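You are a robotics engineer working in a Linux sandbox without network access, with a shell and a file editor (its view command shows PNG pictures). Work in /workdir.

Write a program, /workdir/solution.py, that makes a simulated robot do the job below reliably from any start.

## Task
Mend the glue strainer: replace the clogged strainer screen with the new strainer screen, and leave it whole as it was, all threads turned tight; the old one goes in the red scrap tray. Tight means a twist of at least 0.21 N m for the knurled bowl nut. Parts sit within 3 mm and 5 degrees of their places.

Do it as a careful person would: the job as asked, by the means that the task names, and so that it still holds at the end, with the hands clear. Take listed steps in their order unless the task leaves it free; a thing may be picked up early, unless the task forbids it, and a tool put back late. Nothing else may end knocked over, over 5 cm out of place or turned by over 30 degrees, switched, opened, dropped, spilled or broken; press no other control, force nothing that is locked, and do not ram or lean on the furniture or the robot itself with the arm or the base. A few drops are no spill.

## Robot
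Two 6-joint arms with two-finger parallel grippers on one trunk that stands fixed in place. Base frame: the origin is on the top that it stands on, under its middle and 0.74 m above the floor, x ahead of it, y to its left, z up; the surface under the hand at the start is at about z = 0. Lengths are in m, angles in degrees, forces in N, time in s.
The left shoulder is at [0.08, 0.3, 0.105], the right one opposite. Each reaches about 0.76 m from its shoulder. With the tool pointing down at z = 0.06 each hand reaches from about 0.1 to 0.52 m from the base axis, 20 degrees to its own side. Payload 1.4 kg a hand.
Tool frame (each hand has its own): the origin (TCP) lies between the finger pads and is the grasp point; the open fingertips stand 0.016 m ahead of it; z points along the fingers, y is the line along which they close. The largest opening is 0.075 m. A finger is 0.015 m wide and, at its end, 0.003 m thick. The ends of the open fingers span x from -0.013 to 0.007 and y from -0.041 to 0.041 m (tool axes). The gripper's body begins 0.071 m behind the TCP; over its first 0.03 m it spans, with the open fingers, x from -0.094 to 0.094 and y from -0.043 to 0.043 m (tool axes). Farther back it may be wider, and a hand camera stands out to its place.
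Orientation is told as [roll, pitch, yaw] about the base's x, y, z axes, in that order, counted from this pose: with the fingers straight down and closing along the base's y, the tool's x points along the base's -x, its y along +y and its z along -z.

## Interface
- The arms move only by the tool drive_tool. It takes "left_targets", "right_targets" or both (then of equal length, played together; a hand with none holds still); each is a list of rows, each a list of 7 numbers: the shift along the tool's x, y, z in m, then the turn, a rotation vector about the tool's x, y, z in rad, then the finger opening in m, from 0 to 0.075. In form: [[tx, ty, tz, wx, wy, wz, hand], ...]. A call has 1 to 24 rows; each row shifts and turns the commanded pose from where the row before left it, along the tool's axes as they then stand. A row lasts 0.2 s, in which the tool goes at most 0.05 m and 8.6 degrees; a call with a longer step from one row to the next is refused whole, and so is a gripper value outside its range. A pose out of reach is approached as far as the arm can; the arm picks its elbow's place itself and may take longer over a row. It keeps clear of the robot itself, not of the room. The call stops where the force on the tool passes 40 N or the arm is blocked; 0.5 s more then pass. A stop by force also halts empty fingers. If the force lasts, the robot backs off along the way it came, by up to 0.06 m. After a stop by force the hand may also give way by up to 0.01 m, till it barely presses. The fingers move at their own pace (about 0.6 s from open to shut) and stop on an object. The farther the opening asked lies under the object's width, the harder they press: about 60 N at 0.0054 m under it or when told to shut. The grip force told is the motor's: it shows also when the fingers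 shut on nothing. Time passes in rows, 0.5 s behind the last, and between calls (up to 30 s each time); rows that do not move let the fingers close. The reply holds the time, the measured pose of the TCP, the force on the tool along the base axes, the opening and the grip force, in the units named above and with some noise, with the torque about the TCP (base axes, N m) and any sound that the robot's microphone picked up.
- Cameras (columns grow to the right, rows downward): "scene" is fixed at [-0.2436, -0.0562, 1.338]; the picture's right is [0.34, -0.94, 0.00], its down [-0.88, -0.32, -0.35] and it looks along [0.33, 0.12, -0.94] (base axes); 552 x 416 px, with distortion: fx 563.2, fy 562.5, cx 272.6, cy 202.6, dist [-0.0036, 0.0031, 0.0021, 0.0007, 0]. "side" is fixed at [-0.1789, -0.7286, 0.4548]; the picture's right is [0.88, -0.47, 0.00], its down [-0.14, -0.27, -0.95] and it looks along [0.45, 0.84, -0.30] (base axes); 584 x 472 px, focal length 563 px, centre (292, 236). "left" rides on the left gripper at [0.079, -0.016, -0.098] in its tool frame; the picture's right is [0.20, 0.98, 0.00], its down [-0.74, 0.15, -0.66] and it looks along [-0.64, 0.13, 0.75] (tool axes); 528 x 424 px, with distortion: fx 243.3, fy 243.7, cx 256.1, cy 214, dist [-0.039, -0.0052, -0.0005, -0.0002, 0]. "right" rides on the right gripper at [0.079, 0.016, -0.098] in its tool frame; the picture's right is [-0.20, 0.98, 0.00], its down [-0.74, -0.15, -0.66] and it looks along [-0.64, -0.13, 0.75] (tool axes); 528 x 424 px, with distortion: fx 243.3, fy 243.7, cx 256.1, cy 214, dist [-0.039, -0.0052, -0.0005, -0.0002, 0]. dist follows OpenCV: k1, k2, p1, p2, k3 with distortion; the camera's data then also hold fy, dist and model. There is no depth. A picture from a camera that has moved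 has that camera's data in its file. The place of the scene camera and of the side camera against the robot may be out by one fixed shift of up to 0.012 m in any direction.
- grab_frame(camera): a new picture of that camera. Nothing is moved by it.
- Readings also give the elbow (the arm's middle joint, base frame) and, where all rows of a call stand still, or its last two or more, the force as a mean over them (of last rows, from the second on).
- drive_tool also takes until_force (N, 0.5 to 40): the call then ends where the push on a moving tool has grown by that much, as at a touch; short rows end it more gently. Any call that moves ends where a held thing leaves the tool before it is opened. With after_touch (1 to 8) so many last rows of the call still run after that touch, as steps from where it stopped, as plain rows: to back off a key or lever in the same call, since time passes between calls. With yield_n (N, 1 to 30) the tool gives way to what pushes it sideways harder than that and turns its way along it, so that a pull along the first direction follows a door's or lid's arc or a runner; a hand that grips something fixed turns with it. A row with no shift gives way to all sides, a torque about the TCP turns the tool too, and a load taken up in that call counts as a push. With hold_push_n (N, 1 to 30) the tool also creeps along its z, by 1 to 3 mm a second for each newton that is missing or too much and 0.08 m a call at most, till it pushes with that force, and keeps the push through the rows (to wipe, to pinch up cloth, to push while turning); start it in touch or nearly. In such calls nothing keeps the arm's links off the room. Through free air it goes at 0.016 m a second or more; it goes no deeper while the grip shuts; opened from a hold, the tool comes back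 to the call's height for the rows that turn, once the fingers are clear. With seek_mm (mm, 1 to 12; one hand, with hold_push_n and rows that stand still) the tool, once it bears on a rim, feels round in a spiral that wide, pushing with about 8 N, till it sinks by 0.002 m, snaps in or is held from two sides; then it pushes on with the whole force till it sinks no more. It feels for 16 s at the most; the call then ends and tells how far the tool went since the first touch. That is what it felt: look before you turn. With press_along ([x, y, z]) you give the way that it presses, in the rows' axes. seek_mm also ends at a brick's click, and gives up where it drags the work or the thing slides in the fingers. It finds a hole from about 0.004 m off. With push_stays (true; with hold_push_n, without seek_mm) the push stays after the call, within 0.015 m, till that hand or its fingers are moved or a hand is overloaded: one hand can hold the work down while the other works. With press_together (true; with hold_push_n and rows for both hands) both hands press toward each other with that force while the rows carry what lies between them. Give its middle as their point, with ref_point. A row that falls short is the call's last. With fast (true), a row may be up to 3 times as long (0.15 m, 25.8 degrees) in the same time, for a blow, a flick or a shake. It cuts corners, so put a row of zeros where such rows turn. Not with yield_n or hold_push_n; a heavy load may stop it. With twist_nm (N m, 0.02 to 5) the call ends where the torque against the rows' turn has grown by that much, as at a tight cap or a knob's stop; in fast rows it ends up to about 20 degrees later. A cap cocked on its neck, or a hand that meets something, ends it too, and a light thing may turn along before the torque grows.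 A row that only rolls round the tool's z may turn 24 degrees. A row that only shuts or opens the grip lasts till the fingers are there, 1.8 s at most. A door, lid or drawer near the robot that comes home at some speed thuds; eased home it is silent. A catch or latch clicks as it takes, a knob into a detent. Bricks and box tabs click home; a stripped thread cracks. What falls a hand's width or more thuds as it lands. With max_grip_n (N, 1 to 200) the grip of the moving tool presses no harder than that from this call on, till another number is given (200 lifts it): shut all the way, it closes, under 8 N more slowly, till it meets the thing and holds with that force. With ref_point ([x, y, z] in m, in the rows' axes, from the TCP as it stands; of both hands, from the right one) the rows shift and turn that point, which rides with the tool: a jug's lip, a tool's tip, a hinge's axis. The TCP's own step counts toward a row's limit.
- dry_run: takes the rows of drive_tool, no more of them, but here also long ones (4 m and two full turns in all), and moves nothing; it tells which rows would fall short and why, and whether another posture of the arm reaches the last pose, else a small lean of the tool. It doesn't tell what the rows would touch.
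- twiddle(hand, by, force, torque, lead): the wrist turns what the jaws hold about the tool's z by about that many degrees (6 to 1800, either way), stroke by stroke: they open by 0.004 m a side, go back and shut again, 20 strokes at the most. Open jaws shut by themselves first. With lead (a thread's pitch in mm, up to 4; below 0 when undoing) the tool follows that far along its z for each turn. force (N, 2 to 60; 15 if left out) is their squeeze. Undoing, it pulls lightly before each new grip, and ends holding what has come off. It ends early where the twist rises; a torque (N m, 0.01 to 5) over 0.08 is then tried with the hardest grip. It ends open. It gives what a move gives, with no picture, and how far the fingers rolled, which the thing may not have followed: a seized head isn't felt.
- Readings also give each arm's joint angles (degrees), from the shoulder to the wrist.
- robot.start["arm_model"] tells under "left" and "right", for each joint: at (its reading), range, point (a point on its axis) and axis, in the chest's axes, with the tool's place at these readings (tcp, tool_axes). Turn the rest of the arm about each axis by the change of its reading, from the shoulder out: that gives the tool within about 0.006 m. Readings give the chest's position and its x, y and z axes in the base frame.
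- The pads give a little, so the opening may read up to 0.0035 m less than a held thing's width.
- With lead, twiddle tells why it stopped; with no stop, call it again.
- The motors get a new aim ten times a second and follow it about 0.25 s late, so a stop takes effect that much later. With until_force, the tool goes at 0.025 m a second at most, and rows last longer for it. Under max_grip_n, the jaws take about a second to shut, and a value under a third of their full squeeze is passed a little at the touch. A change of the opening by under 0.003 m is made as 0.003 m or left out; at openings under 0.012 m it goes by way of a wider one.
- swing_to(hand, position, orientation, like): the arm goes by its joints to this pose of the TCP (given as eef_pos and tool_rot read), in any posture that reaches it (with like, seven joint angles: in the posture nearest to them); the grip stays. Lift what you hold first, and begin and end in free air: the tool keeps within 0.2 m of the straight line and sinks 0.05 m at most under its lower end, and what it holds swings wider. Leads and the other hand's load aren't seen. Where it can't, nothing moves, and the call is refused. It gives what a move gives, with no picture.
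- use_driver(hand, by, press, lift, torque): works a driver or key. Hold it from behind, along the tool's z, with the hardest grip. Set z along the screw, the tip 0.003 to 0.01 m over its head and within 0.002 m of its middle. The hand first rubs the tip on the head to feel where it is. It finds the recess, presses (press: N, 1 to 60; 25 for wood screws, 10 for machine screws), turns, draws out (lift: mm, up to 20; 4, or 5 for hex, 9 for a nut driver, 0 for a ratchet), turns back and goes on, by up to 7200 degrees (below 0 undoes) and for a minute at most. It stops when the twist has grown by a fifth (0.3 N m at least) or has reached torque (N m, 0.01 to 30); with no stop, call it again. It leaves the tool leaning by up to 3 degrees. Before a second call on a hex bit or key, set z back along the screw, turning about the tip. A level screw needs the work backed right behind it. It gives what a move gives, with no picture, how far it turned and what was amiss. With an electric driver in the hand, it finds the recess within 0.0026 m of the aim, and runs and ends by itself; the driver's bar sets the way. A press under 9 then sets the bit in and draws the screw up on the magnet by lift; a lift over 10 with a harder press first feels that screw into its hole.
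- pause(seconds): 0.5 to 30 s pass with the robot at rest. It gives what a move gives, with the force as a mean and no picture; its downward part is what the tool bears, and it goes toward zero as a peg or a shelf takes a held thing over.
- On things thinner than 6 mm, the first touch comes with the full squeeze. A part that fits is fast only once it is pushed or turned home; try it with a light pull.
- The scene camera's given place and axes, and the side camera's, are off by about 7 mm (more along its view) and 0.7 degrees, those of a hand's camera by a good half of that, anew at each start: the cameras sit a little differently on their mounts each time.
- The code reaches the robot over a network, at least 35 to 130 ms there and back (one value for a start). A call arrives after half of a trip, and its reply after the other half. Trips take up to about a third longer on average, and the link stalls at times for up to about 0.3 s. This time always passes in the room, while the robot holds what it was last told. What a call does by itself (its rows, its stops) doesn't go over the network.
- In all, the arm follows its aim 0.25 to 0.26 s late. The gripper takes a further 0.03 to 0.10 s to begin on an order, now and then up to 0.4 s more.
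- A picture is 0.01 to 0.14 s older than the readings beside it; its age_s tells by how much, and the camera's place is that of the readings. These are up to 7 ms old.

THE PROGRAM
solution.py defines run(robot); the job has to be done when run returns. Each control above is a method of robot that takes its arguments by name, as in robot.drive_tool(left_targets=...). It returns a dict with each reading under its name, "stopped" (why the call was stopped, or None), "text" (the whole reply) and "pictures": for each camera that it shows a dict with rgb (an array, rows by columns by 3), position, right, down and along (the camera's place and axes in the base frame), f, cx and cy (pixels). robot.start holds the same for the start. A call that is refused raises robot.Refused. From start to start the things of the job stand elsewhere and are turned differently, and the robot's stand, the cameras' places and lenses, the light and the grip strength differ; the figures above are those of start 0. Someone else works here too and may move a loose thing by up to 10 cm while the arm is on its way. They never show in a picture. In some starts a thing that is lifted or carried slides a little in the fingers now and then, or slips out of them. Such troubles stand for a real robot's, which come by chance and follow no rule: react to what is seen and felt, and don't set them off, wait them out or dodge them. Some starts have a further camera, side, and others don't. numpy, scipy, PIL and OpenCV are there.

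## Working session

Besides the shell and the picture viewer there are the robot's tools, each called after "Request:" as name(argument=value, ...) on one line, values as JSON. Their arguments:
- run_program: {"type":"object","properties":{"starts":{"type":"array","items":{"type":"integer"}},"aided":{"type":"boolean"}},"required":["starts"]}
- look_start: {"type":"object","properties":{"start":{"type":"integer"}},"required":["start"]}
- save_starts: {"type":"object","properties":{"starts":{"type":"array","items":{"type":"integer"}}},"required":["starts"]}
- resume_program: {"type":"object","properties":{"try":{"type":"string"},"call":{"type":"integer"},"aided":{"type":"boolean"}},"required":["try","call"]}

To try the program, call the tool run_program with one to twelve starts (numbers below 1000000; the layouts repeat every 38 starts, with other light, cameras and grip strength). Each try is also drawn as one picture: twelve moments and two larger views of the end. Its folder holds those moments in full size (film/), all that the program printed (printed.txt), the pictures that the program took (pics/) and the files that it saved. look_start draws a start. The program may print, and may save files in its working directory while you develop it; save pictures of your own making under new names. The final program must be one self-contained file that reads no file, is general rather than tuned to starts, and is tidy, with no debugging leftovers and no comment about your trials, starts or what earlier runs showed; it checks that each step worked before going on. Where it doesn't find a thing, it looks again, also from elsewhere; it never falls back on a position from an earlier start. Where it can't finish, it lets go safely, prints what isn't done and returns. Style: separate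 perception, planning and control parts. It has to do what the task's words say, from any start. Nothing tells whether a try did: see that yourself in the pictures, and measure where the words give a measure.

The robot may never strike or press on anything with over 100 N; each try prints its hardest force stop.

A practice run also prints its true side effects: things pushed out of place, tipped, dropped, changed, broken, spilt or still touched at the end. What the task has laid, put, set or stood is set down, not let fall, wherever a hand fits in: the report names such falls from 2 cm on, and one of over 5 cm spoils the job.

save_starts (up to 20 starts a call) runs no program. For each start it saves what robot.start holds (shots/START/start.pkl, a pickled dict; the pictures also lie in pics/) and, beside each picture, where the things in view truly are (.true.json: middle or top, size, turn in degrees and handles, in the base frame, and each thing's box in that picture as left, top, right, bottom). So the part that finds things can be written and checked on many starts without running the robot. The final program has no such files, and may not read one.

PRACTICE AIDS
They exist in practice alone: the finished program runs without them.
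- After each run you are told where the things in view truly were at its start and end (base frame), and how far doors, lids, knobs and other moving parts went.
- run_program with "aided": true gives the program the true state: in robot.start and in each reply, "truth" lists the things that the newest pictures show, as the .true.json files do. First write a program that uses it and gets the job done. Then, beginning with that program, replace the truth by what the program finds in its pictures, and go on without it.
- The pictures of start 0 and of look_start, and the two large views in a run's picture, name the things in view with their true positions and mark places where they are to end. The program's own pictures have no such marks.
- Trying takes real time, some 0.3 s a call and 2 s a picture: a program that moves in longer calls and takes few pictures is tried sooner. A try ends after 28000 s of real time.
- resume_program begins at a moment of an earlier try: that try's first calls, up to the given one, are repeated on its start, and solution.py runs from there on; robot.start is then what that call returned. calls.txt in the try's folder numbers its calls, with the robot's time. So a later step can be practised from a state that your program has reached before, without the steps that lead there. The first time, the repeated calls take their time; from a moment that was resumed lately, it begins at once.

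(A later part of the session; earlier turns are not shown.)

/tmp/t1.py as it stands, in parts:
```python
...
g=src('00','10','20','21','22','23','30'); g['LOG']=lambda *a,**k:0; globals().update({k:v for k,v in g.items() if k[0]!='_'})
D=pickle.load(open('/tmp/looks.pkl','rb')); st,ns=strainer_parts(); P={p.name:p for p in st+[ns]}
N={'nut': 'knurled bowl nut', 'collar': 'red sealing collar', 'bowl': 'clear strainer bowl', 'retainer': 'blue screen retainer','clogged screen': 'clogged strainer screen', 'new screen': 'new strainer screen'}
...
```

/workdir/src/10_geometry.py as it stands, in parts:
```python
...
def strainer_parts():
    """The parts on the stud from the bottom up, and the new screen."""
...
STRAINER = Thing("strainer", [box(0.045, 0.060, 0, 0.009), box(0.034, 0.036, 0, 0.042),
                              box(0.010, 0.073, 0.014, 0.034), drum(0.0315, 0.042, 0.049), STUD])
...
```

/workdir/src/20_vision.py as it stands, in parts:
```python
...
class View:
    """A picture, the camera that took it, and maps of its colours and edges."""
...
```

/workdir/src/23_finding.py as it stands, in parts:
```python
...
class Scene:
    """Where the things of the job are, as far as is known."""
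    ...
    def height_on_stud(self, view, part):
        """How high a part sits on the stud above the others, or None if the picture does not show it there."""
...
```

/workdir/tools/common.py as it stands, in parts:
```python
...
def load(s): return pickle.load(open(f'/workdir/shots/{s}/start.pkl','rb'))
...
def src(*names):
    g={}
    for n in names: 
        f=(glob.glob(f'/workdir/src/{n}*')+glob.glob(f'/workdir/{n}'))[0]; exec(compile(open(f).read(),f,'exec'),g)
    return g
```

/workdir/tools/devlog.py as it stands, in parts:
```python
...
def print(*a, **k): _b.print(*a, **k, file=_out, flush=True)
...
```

```bash
cd /workdir && cat > /tmp/t4.py <<'E'
import sys; sys.path.insert(0,'/workdir/tools')
from common import *
last={}
g=src('00','10','20','21','22','23','30'); g['LOG']=lambda t,**k:last.update(k) if t=='onstud' else 0; globals().update({k:v for k,v in g.items() if k[0]!='_'})
D=sum((pickle.load(open(f,'rb')) for f in glob.glob('/tmp/looks2_*.pkl')),[]); st,ns=strainer_parts(); P={p.name:p for p in st+[ns]}
np.set_printoptions(precision=1,suppress=True,linewidth=200)
import collections
R=collections.defaultdict(list); order=['clogged screen','retainer','bowl','collar','nut']
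for d in D:
    if d['load'] or d['run']=='017_start9' or (d['run']=='017_start0' and d['n']>290): continue
    S=d['frames']['strainer']
    if np.linalg.norm(d['tool'][:2,3]-S[:2,3])>.02 or d['tool'][2,3]<.165: continue
    v=View(d['pic']); v.frame=d['frame']; v.open=d['open']; v.height_doubt=.0025
    sc=Scene(); sc.frames[STRAINER]=S; k=len(d['stack'])
    for name,there in [(d['stack'][-1],1)]+([(order[k],0)] if k<5 else []):
        last.clear(); sc.height_on_stud(v,P[name])
        if last: R[name,there].append(np.r_[last['xyz'],last['matched']*10,last['colour']*10,last['in_sight']*10])
for k in sorted(R): print(k); print(np.array(R[k]))
E
OMP_NUM_THREADS=1 python /tmp/t4.py; sed -e "s#pickle.load(open('/tmp/looks.pkl','rb'))#[d for f in glob.glob('/tmp/looks2_*.pkl') for d in pickle.load(open(f,'rb')) if d['run']!='017_start9']#" /tmp/t1.py > /tmp/t1b.py; OMP_NUM_THREADS=1 python /tmp/t1b.py
```

```text
('bowl', 0)
[[ 0.8  0.4 -0.8  2.7 -1.2  6.2]]
('bowl', 1)
[[ 0.8 -0.4  0.3  8.   6.3  6.2]
 [ 2.  -0.5  0.3  7.6  6.1  5.9]
 [ 2.   0.2  0.3  8.   6.   6.2]
 [ 0.5 -0.5  0.7  7.3  5.8  6.2]
 [-0.5 -0.2  1.1  6.8  3.4  6.2]]
('clogged screen', 1)
[[ 2.  -0.7 -0.5  8.5  8.   8.1]
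 [ 1.8 -0.8 -1.1  8.9  9.   7.9]
 [ 0.6  0.4  2.4  9.1  8.8  8.1]
 [ 1.5 -0.9 -0.5  9.2  8.4  8.1]
 [ 0.8  1.  -0.7  8.5  8.4  7.9]]
('collar', 0)
[[-0.   0.3  9.   1.5  0.  10. ]
 [ 1.1  0.3  0.8  1.4  0.  10. ]
 [-0.7  1.1  9.6  1.2  0.  10. ]
 [-1.1  2.5 19.3  1.4  0.  10. ]
 [-0.5  0.7 14.4  1.5  0.  10. ]]
('collar', 1)
[[-0.4  0.6  0.7  9.1  8.4 10. ]
 [ 0.6 -0.4 -1.3  8.6  8.3 10. ]
 [ 0.4 -0.6 -1.4  9.3  8.2 10. ]
 [-0.1  0.  -0.2  9.3  8.4 10. ]
 [ 0.4 -0.2 -0.   9.7  8.3 10. ]]
('nut', 0)
[[ 0.9  1.1  0.   1.1  0.  10. ]
 [-0.3 -0.6 -0.3  1.3  0.  10. ]
 [-1.3 -1.  11.2  1.1  0.  10. ]
 [ 0.1 -1.1 -0.7  1.3  0.  10. ]
 [ 1.7  0.8 12.7  2.   0.  10. ]]
('nut', 1)
[[-0.2  0.2  0.4  8.8  5.9 10. ]
 [-0.1  0.3  0.8  8.7  5.5 10. ]
 [-1.   0.9  8.8  8.7  6.2 10. ]
 [ 0.2 -0.2 -0.2  9.3  5.5 10. ]
 [-1.1  0.5  9.2  7.5  5.7 10. ]
 [-0.2  0.2  0.4  9.3  6.3 10. ]
 [ 0.2  0.6  8.   8.8  6.1 10. ]
 [-0.1 -0.2  0.3  8.5  9.3 10. ]
 [ 0.4 -0.7  7.8  9.3  8.9 10. ]]
('retainer', 0)
[[ 0.5 -0.2 40.2  2.   1.2 10. ]
 [ 0.8 -0.2 10.8  2.  -0.5 10. ]
 [ 1.4  0.9 40.6  1.4 -0.2 10. ]
 [ 1.1 -0.4  9.4  1.6  0.  10. ]
 [ 0.7  1.4 -1.7  3.3  0.  10. ]]
('retainer', 1)
[[ 0.2  0.2 -0.1  9.5  8.6 10. ]
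 [-0.1  0.4  0.3  9.1  9.  10. ]
 [-0.3  0.4  0.4  9.3  8.9 10. ]
 [-0.1  0.6  0.6  9.1  9.1 10. ]
 [ 0.1 -0.1 -0.2  9.5  9.2 10. ]]
017_start0 284 bowl [ 2.   2.3 25.3 -1.4  1.6  1.6 -0.7 -0.5  6.7  6.6]
017_start0 286 bowl [ 2.6  0.8 25.2 -2.5  3.   0.1 -1.6 -1.3  4.9  7.8]
017_start0 290 bowl [ 2.4  0.7 25.8 -2.8 -1.7 -0.1  1.   1.5  6.   6.3]
017_start0 292 bowl [ 1.7  0.7 25.9 -2.4 -1.2 -0.1  0.5 -1.2  6.4  6.9]
017_start0 298 bowl [ 2.6  1.  26.1 -3.5 -1.2 -0.3  0.9 -0.5  6.4  7.6]
017_start0 300 bowl [ 2.3  0.7 26.3 -3.5 -2.1 -0.4  1.4 -0.9  6.   7.7]
017_start0 306 bowl [ 2.5  0.9 25.9 -3.7 -1.6  0.1  1.  -1.   5.6  6.7]
017_start0 308 bowl [ 2.6  1.  25.9 -3.7 -1.6 -0.1  1.2 -0.9  5.7  7. ]
017_start0 314 bowl [ 4.3  0.8 25.4 -4.4 -0.5 -0.4  1.3 -1.5  6.1  7.8]
017_start0 316 bowl [ 3.9  0.7 25.3 -5.  -1.1 -0.2  1.8 -1.7  5.7  6.8]
017_start0 322 bowl [ 4.6 -0.1 24.4 -5.  -1.4 -0.8  1.5 -1.7  5.6  6.5]
017_start0 324 bowl [ 4.5 -0.2 24.6 -5.2  0.2 -0.1  0.8 -1.   5.9  6.9]
017_start0 330 bowl [ 5.3 -0.5 24.5 -5.9 -0.7 -0.3  1.6 -0.   7.2  5.8]
017_start0 332 bowl [ 5.1 -0.6 23.8 -5.9 -0.4 -0.6  0.9  1.   6.2  6.1]
017_start0 338 bowl [ 5.1 -0.9 24.6 -5.7 -1.9 -0.8  2.4  0.1  6.1  5.7]
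017_start0 340 bowl [ 5.1 -0.8 23.6 -5.  -0.1 -0.5  1.1  1.5  6.3  6.2]
017_start1 254 bowl [-0.2 -1.4  0.7  0.4 -0.2 -1.4  0.7  0.4  5.9  5.3]
017_start20 187 new screen [ 0.6 -1.2  4.9  2.8 -0.5 -0.9  0.5 -0.   9.   7. ]
nut             22 mean [-0.   0.2 -0.4 -0.   0.1  0.2 -0.5  0.1  9.9  8.7] sd [1.  0.8 0.7 1.  0.9 0.8 0.7 1.  0.2 1.6] min [9.4 6.6]
collar          22 mean [-0.3 -0.  -0.3  0.4 -0.3 -0.  -0.3  0.4  9.4  9.2] sd [1.  1.2 0.8 0.6 0.8 1.2 0.6 0.4 0.2 1. ] min [9.  6.7]
bowl            51 mean [ 1.   0.3  8.3 -1.6 -0.3  0.2  0.7 -0.6  6.7  6.3] sd [ 2.2  1.4 11.4  2.4  1.4  1.4  0.8  1.5  0.7  1.6] min [4.9 1.8]
retainer        25 mean [-0.6 -0.1 -0.1  0.2 -0.5 -0.1 -0.2  0.2  9.7  8.9] sd [1.7 0.9 0.6 0.6 1.7 0.9 0.7 0.5 0.2 0.8] min [9.3 7.3]
clogged screen  11 mean [-0.1 -0.6 -0.6  0.3  0.1 -0.6 -0.7  0.4  7.6  9.2] sd [1.4 0.9 1.4 1.1 1.7 0.9 1.4 1.1 1.  0.5] min [6.2 8.4]
new screen      20 mean [-0.3 -0.2  0.6 -0.2 -0.4 -0.2  0.5 -0.2  8.8  7. ] sd [0.9 0.9 1.3 0.9 0.8 0.9 0.8 0.6 0.7 0.1] min [7.6 6.8]
37.390623569488525
```

Request:
run_program(starts=[0,9,11,13,15,16,17,18,19,21,22,23], aided=true)

```text
start 0: the program ran to its end; ended at 748 s after 413 calls; force stops 0; side effects: none; picture: runs/018_start0/film.png
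truly, at the start (base frame, m): new strainer screen middle [0.151, 0.245, 0.031], turned -19.0 degrees; blue screen retainer middle [0.17, 0.15, 0.11], turned -90.0 degrees; clear strainer bowl middle [0.17, 0.15, 0.083], turned -90.0 degrees; red sealing collar middle [0.17, 0.15, 0.128], turned -90.0 degrees; knurled bowl nut middle [0.17, 0.15, 0.142], turned -90.0 degrees; clogged strainer screen middle [0.17, 0.15, 0.073], turned -90.0 degrees; red scrap tray inside top [0.2, -0.16, 0.004], turned -90.0 degrees; leaflet middle [0.486, 0.083, 0.133], turned -95.0 degrees; red scrap tray middle [0.2, -0.16, 0.015], turned -90.0 degrees; ink cartridge middle [0.77, 0.05, 0.098], turned -90.0 degrees
truly, at the end (base frame, m): new strainer screen middle [0.17, 0.15, 0.073], turned -24.0 degrees; blue screen retainer middle [0.169, 0.15, 0.11], turned -130.0 degrees; clear strainer bowl middle [0.17, 0.15, 0.083], turned -81.0 degrees; red sealing collar middle [0.169, 0.15, 0.129], turned -70.0 degrees; knurled bowl nut middle [0.17, 0.15, 0.142], turned 44.0 degrees; clogged strainer screen middle [0.205, -0.168, 0.035], turned -108.0 degrees; red scrap tray inside top [0.2, -0.16, 0.004], turned -90.0 degrees; red scrap tray middle [0.2, -0.16, 0.015], turned -90.0 degrees
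Done: the strainer has its new screen and is tight; the old screen is in the tray. | troubles 0

start 9: the program ran to its end; ended at 1192 s after 587 calls; force stops 0; side effects: none; picture: runs/018_start9/film.png
truly, at the start (base frame, m): new strainer screen middle [0.071, 0.127, 0.031], turned -94.0 degrees; blue screen retainer middle [0.17, 0.15, 0.11], turned -90.0 degrees; clear strainer bowl middle [0.17, 0.15, 0.083], turned -90.0 degrees; red sealing collar middle [0.17, 0.15, 0.128], turned -90.0 degrees; knurled bowl nut middle [0.17, 0.15, 0.142], turned -90.0 degrees; clogged strainer screen middle [0.17, 0.15, 0.073], turned -90.0 degrees; red scrap tray inside top [0.162, -0.049, 0.004], turned -163.0 degrees; leaflet middle [0.365, 0.278, 0.133], turned -91.0 degrees; red scrap tray middle [0.162, -0.049, 0.015], turned -163.0 degrees
truly, at the end (base frame, m): new strainer screen middle [0.17, 0.15, 0.073], turned -95.0 degrees; blue screen retainer middle [0.169, 0.15, 0.11], turned -79.0 degrees; clear strainer bowl middle [0.17, 0.15, 0.083], turned -32.0 degrees; red sealing collar middle [0.17, 0.15, 0.129], turned -79.0 degrees; knurled bowl nut middle [0.17, 0.15, 0.142], turned -11.0 degrees; clogged strainer screen middle [0.142, 0.035, 0.017], turned 136.0 degrees; red scrap tray inside top [0.162, -0.049, 0.004], turned -162.0 degrees; leaflet middle [0.365, 0.278, 0.133], turned -91.0 degrees
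Done: the strainer has its new screen and is tight; the old screen is in the tray. | troubles 1

start 11: the program ran to its end; ended at 700 s after 398 calls; force stops 0; side effects: none; picture: runs/018_start11/film.png
truly, at the start (base frame, m): new strainer screen middle [0.203, 0.054, 0.031], turned 163.0 degrees; blue screen retainer middle [0.17, 0.15, 0.11], turned -90.0 degrees; clear strainer bowl middle [0.17, 0.15, 0.083], turned -90.0 degrees; red sealing collar middle [0.17, 0.15, 0.128], turned -90.0 degrees; knurled bowl nut middle [0.17, 0.15, 0.142], turned -90.0 degrees; clogged strainer screen middle [0.17, 0.15, 0.073], turned -90.0 degrees; red scrap tray inside top [0.2, -0.16, 0.004], turned -90.0 degrees; leaflet middle [0.41, 0.151, 0.133], turned -105.0 degrees; red scrap tray middle [0.2, -0.16, 0.015], turned -90.0 degrees
truly, at the end (base frame, m): new strainer screen middle [0.17, 0.15, 0.073], turned 171.0 degrees; blue screen retainer middle [0.17, 0.149, 0.11], turned -88.0 degrees; clear strainer bowl middle [0.17, 0.149, 0.083], turned -82.0 degrees; red sealing collar middle [0.17, 0.15, 0.129], turned -86.0 degrees; knurled bowl nut middle [0.17, 0.15, 0.142], turned -57.0 degrees; clogged strainer screen middle [0.202, -0.169, 0.035], turned -111.0 degrees; red scrap tray inside top [0.2, -0.16, 0.004], turned -90.0 degrees; red scrap tray middle [0.2, -0.16, 0.015], turned -90.0 degrees; leaflet middle [0.41, 0.151, 0.133], turned -105.0 degrees
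Done: the strainer has its new screen and is tight; the old screen is in the tray. | troubles 0

start 13: the program ran to its end; ended at 757 s after 418 calls; force stops 0; side effects: none; picture: runs/018_start13/film.png
truly, at the start (base frame, m): new strainer screen middle [0.235, 0.062, 0.031], turned -63.0 degrees; blue screen retainer middle [0.17, 0.15, 0.11], turned -90.0 degrees; clear strainer bowl middle [0.17, 0.15, 0.083], turned -90.0 degrees; red sealing collar middle [0.17, 0.15, 0.128], turned -90.0 degrees; knurled bowl nut middle [0.17, 0.15, 0.142], turned -90.0 degrees; clogged strainer screen middle [0.17, 0.15, 0.073], turned -90.0 degrees; red scrap tray inside top [0.2, -0.16, 0.004], turned -90.0 degrees; leaflet middle [0.473, 0.199, 0.133], turned -99.0 degrees; red scrap tray middle [0.2, -0.16, 0.015], turned -90.0 degrees
truly, at the end (base frame, m): new strainer screen middle [0.17, 0.15, 0.073], turned -67.0 degrees; blue screen retainer middle [0.17, 0.151, 0.11], turned -89.0 degrees; clear strainer bowl middle [0.171, 0.15, 0.083], turned -91.0 degrees; red sealing collar middle [0.171, 0.15, 0.129], turned -88.0 degrees; knurled bowl nut middle [0.17, 0.15, 0.142], turned -71.0 degrees; clogged strainer screen middle [0.206, -0.171, 0.035], turned -113.0 degrees; red scrap tray inside top [0.2, -0.16, 0.004], turned -90.0 degrees; red scrap tray middle [0.2, -0.16, 0.015], turned -90.0 degrees; leaflet middle [0.473, 0.199, 0.133], turned -99.0 degrees
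Done: the strainer has its new screen and is tight; the old screen is in the tray. | troubles 1

start 15: the program ran to its end; ended at 705 s after 391 calls; force stops 0; side effects: none; picture: runs/018_start15/film.png
truly, at the start (base frame, m): new strainer screen middle [0.072, 0.112, 0.031], turned -26.0 degrees; blue screen retainer middle [0.17, 0.15, 0.11], turned -90.0 degrees; clear strainer bowl middle [0.17, 0.15, 0.083], turned -90.0 degrees; red sealing collar middle [0.17, 0.15, 0.128], turned -90.0 degrees; knurled bowl nut middle [0.17, 0.15, 0.142], turned -90.0 degrees; clogged strainer screen middle [0.17, 0.15, 0.073], turned -90.0 degrees; red scrap tray inside top [0.163, -0.086, 0.004], turned -121.0 degrees; leaflet middle [0.41, 0.071, 0.133], turned -79.0 degrees; red scrap tray middle [0.163, -0.086, 0.015], turned -121.0 degrees
truly, at the end (base frame, m): new strainer screen middle [0.17, 0.15, 0.073], turned -4.0 degrees; blue screen retainer middle [0.17, 0.15, 0.11], turned -80.0 degrees; clear strainer bowl middle [0.17, 0.15, 0.083], turned -93.0 degrees; red sealing collar middle [0.17, 0.15, 0.129], turned -81.0 degrees; knurled bowl nut middle [0.17, 0.15, 0.142], turned -13.0 degrees; clogged strainer screen middle [0.165, -0.092, 0.035], turned -121.0 degrees; red scrap tray inside top [0.163, -0.086, 0.004], turned -121.0 degrees
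Done: the strainer has its new screen and is tight; the old screen is in the tray. | troubles 0

start 16: the program ran to its end; ended at 1586 s after 545 calls; force stops 0; side effects: none; picture: runs/018_start16/film.png
truly, at the start (base frame, m): new strainer screen middle [0.097, 0.089, 0.031], turned 6.0 degrees; blue screen retainer middle [0.17, 0.15, 0.11], turned -90.0 degrees; clear strainer bowl middle [0.17, 0.15, 0.083], turned -90.0 degrees; red sealing collar middle [0.17, 0.15, 0.128], turned -90.0 degrees; knurled bowl nut middle [0.17, 0.15, 0.142], turned -90.0 degrees; clogged strainer screen middle [0.17, 0.15, 0.073], turned -90.0 degrees; red scrap tray inside top [0.2, -0.16, 0.004], turned -90.0 degrees; leaflet middle [0.476, 0.221, 0.133], turned -87.0 degrees; red scrap tray middle [0.2, -0.16, 0.015], turned -90.0 degrees
truly, at the end (base frame, m): new strainer screen middle [0.097, 0.089, 0.031], turned 6.0 degrees; blue screen retainer middle [0.17, 0.151, 0.11], turned -108.0 degrees; clear strainer bowl middle [0.167, 0.155, 0.106], turned -109.0 degrees; red sealing collar middle [0.296, 0.234, 0.005], turned -51.0 degrees; knurled bowl nut middle [0.295, 0.056, 0.009], turned 26.0 degrees; clogged strainer screen middle [0.171, 0.15, 0.073], turned -91.0 degrees; red scrap tray inside top [0.2, -0.16, 0.004], turned -90.0 degrees; red scrap tray middle [0.2, -0.16, 0.015], turned -90.0 degrees; leaflet middle [0.476, 0.221, 0.133], turned -87.0 degrees
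Stopped: the fingers missed the retainer. Not done: the clogged screen is not in the scrap | troubles 11

start 17: the program ran to its end; ended at 719 s after 388 calls; force stops 0; side effects: none; picture: runs/018_start17/film.png
truly, at the start (base frame, m): new strainer screen middle [0.079, -0.034, 0.031], turned -81.0 degrees; blue screen retainer middle [0.17, 0.05, 0.11], turned -90.0 degrees; clear strainer bowl middle [0.17, 0.05, 0.083], turned -90.0 degrees; red sealing collar middle [0.17, 0.05, 0.128], turned -90.0 degrees; knurled bowl nut middle [0.17, 0.05, 0.142], turned -90.0 degrees; clogged strainer screen middle [0.17, 0.05, 0.073], turned -90.0 degrees; red scrap tray inside top [0.208, -0.093, 0.004], turned 144.0 degrees; leaflet middle [0.473, -0.022, 0.133], turned -85.0 degrees; red scrap tray middle [0.208, -0.093, 0.015], turned 144.0 degrees; ink cartridge middle [0.77, -0.1, 0.098], turned -90.0 degrees; ink cartridge middle [0.77, -0.05, 0.098], turned -90.0 degrees
truly, at the end (base frame, m): new strainer screen middle [0.17, 0.051, 0.073], turned -164.0 degrees; blue screen retainer middle [0.17, 0.049, 0.11], turned -79.0 degrees; clear strainer bowl middle [0.17, 0.05, 0.083], turned -130.0 degrees; red sealing collar middle [0.17, 0.051, 0.129], turned -113.0 degrees; knurled bowl nut middle [0.17, 0.05, 0.142], turned -33.0 degrees; clogged strainer screen middle [0.209, -0.096, 0.035], turned -134.0 degrees; red scrap tray inside top [0.208, -0.093, 0.004], turned 144.0 degrees
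Done: the strainer has its new screen and is tight; the old screen is in the tray. | troubles 0

start 18: the program ran to its end; ended at 675 s after 375 calls; force stops 0; side effects: none; picture: runs/018_start18/film.png
truly, at the start (base frame, m): new strainer screen middle [0.199, -0.025, 0.031], turned -138.0 degrees; blue screen retainer middle [0.17, 0.15, 0.11], turned -90.0 degrees; clear strainer bowl middle [0.17, 0.15, 0.083], turned -90.0 degrees; red sealing collar middle [0.17, 0.15, 0.128], turned -90.0 degrees; knurled bowl nut middle [0.17, 0.15, 0.142], turned -90.0 degrees; clogged strainer screen middle [0.17, 0.15, 0.073], turned -90.0 degrees; red scrap tray inside top [0.2, -0.16, 0.004], turned -90.0 degrees; red scrap tray middle [0.2, -0.16, 0.015], turned -90.0 degrees; leaflet middle [0.399, 0.176, 0.133], turned -77.0 degrees
truly, at the end (base frame, m): new strainer screen middle [0.171, 0.15, 0.073], turned -156.0 degrees; blue screen retainer middle [0.17, 0.15, 0.11], turned -89.0 degrees; clear strainer bowl middle [0.17, 0.149, 0.083], turned -85.0 degrees; red sealing collar middle [0.17, 0.15, 0.129], turned 10.0 degrees; knurled bowl nut middle [0.17, 0.15, 0.142], turned 59.0 degrees; clogged strainer screen middle [0.2, -0.163, 0.035], turned -119.0 degrees; red scrap tray inside top [0.2, -0.16, 0.004], turned -90.0 degrees; red scrap tray middle [0.2, -0.16, 0.015], turned -90.0 degrees; leaflet middle [0.399, 0.176, 0.133], turned -77.0 degrees
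Done: the strainer has its new screen and is tight; the old screen is in the tray. | troubles 0

start 19: the program ran to its end; ended at 746 s after 403 calls; force stops 0; side effects: none; picture: runs/018_start19/film.png
truly, at the start (base frame, m): new strainer screen middle [0.106, 0.062, 0.031], turned 49.0 degrees; blue screen retainer middle [0.17, 0.15, 0.11], turned -90.0 degrees; clear strainer bowl middle [0.17, 0.15, 0.083], turned -90.0 degrees; red sealing collar middle [0.17, 0.15, 0.128], turned -90.0 degrees; knurled bowl nut middle [0.17, 0.15, 0.142], turned -90.0 degrees; clogged strainer screen middle [0.17, 0.15, 0.073], turned -90.0 degrees; red scrap tray inside top [0.2, -0.16, 0.004], turned -90.0 degrees; leaflet middle [0.431, 0.2, 0.133], turned -102.0 degrees; red scrap tray middle [0.2, -0.16, 0.015], turned -90.0 degrees
truly, at the end (base frame, m): new strainer screen middle [0.17, 0.149, 0.073], turned 61.0 degrees; blue screen retainer middle [0.17, 0.15, 0.11], turned -80.0 degrees; clear strainer bowl middle [0.17, 0.149, 0.083], turned -92.0 degrees; red sealing collar middle [0.17, 0.151, 0.129], turned -141.0 degrees; knurled bowl nut middle [0.17, 0.15, 0.142], turned 29.0 degrees; clogged strainer screen middle [0.201, -0.161, 0.035], turned -92.0 degrees; red scrap tray inside top [0.2, -0.16, 0.004], turned -90.0 degrees; red scrap tray middle [0.2, -0.16, 0.015], turned -90.0 degrees; leaflet middle [0.431, 0.2, 0.133], turned -102.0 degrees
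Done: the strainer has its new screen and is tight; the old screen is in the tray. | troubles 1

start 21: the program ran to its end; ended at 711 s after 389 calls; force stops 0; side effects: none; picture: runs/018_start21/film.png
truly, at the start (base frame, m): new strainer screen middle [0.033, 0.094, 0.031], turned -179.0 degrees; blue screen retainer middle [0.17, 0.15, 0.11], turned -90.0 degrees; clear strainer bowl middle [0.17, 0.15, 0.083], turned -90.0 degrees; red sealing collar middle [0.17, 0.15, 0.128], turned -90.0 degrees; knurled bowl nut middle [0.17, 0.15, 0.142], turned -90.0 degrees; clogged strainer screen middle [0.17, 0.15, 0.073], turned -90.0 degrees; red scrap tray inside top [0.2, -0.16, 0.004], turned -90.0 degrees; red scrap tray middle [0.2, -0.16, 0.015], turned -90.0 degrees; leaflet middle [0.398, 0.253, 0.133], turned -70.0 degrees
truly, at the end (base frame, m): new strainer screen middle [0.17, 0.149, 0.073], turned -66.0 degrees; blue screen retainer middle [0.169, 0.15, 0.11], turned -128.0 degrees; clear strainer bowl middle [0.17, 0.15, 0.083], turned -97.0 degrees; red sealing collar middle [0.17, 0.15, 0.129], turned -140.0 degrees; knurled bowl nut middle [0.17, 0.15, 0.142], turned -2.0 degrees; clogged strainer screen middle [0.203, -0.168, 0.035], turned -113.0 degrees; red scrap tray inside top [0.2, -0.16, 0.004], turned -90.0 degrees; leaflet middle [0.398, 0.253, 0.133], turned -70.0 degrees; red scrap tray middle [0.2, -0.16, 0.015], turned -90.0 degrees
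Done: the strainer has its new screen and is tight; the old screen is in the tray. | troubles 0

start 22: the program ran to its end; ended at 709 s after 382 calls; force stops 0; side effects: none; picture: runs/018_start22/film.png
truly, at the start (base frame, m): new strainer screen middle [-0.001, -0.134, 0.031], turned -94.0 degrees; blue screen retainer middle [0.12, 0.1, 0.11], turned -90.0 degrees; clear strainer bowl middle [0.12, 0.1, 0.083], turned -90.0 degrees; red sealing collar middle [0.12, 0.1, 0.128], turned -90.0 degrees; knurled bowl nut middle [0.12, 0.1, 0.142], turned -90.0 degrees; clogged strainer screen middle [0.12, 0.1, 0.073], turned -90.0 degrees; red scrap tray inside top [0.135, -0.086, 0.004], turned 102.0 degrees; leaflet middle [0.385, 0.034, 0.133], turned -74.0 degrees; red scrap tray middle [0.135, -0.086, 0.015], turned 102.0 degrees; ink cartridge middle [0.72, -0.05, 0.098], turned -90.0 degrees; ink cartridge middle [0.72, 0.0, 0.098], turned -90.0 degrees
truly, at the end (base frame, m): new strainer screen middle [0.12, 0.099, 0.073], turned -6.0 degrees; blue screen retainer middle [0.12, 0.1, 0.11], turned -101.0 degrees; clear strainer bowl middle [0.12, 0.099, 0.083], turned -95.0 degrees; red sealing collar middle [0.12, 0.099, 0.129], turned -80.0 degrees; knurled bowl nut middle [0.12, 0.1, 0.142], turned -8.0 degrees; clogged strainer screen middle [0.129, -0.095, 0.035], turned -146.0 degrees; red scrap tray inside top [0.135, -0.086, 0.004], turned 103.0 degrees
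Done: the strainer has its new screen and is tight; the old screen is in the tray. | troubles 0

start 23: the program ran to its end; ended at 1509 s after 1023 calls; force stops 0; side effects: none; picture: runs/018_start23/film.png
truly, at the start (base frame, m): new strainer screen middle [0.03, 0.132, 0.031], turned 6.0 degrees; blue screen retainer middle [0.17, 0.1, 0.11], turned -90.0 degrees; clear strainer bowl middle [0.17, 0.1, 0.083], turned -90.0 degrees; red sealing collar middle [0.17, 0.1, 0.128], turned -90.0 degrees; knurled bowl nut middle [0.17, 0.1, 0.142], turned -90.0 degrees; clogged strainer screen middle [0.17, 0.1, 0.073], turned -90.0 degrees; red scrap tray inside top [0.157, -0.107, 0.004], turned 89.0 degrees; leaflet middle [0.339, 0.239, 0.133], turned -93.0 degrees; red scrap tray middle [0.157, -0.107, 0.015], turned 89.0 degrees; ink cartridge middle [0.77, -0.05, 0.098], turned -90.0 degrees
truly, at the end (base frame, m): new strainer screen middle [0.03, 0.132, 0.031], turned 6.0 degrees; blue screen retainer middle [0.251, -0.005, 0.006], turned -117.0 degrees; clear strainer bowl middle [0.16, -0.099, 0.045], turned -105.0 degrees; red sealing collar middle [0.213, 0.43, 0.005], turned 45.0 degrees; knurled bowl nut middle [0.294, -0.053, 0.009], turned 0.0 degrees; clogged strainer screen middle [0.114, -0.005, 0.031], turned -72.0 degrees; red scrap tray inside top [0.157, -0.107, 0.004], turned 89.0 degrees; leaflet middle [0.339, 0.239, 0.133], turned -93.0 degrees; red scrap tray middle [0.157, -0.107, 0.015], turned 89.0 degrees
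Stopped: the work does not get on. Not done: the clogged screen is not in the scrap tray;  | troubles 3
```

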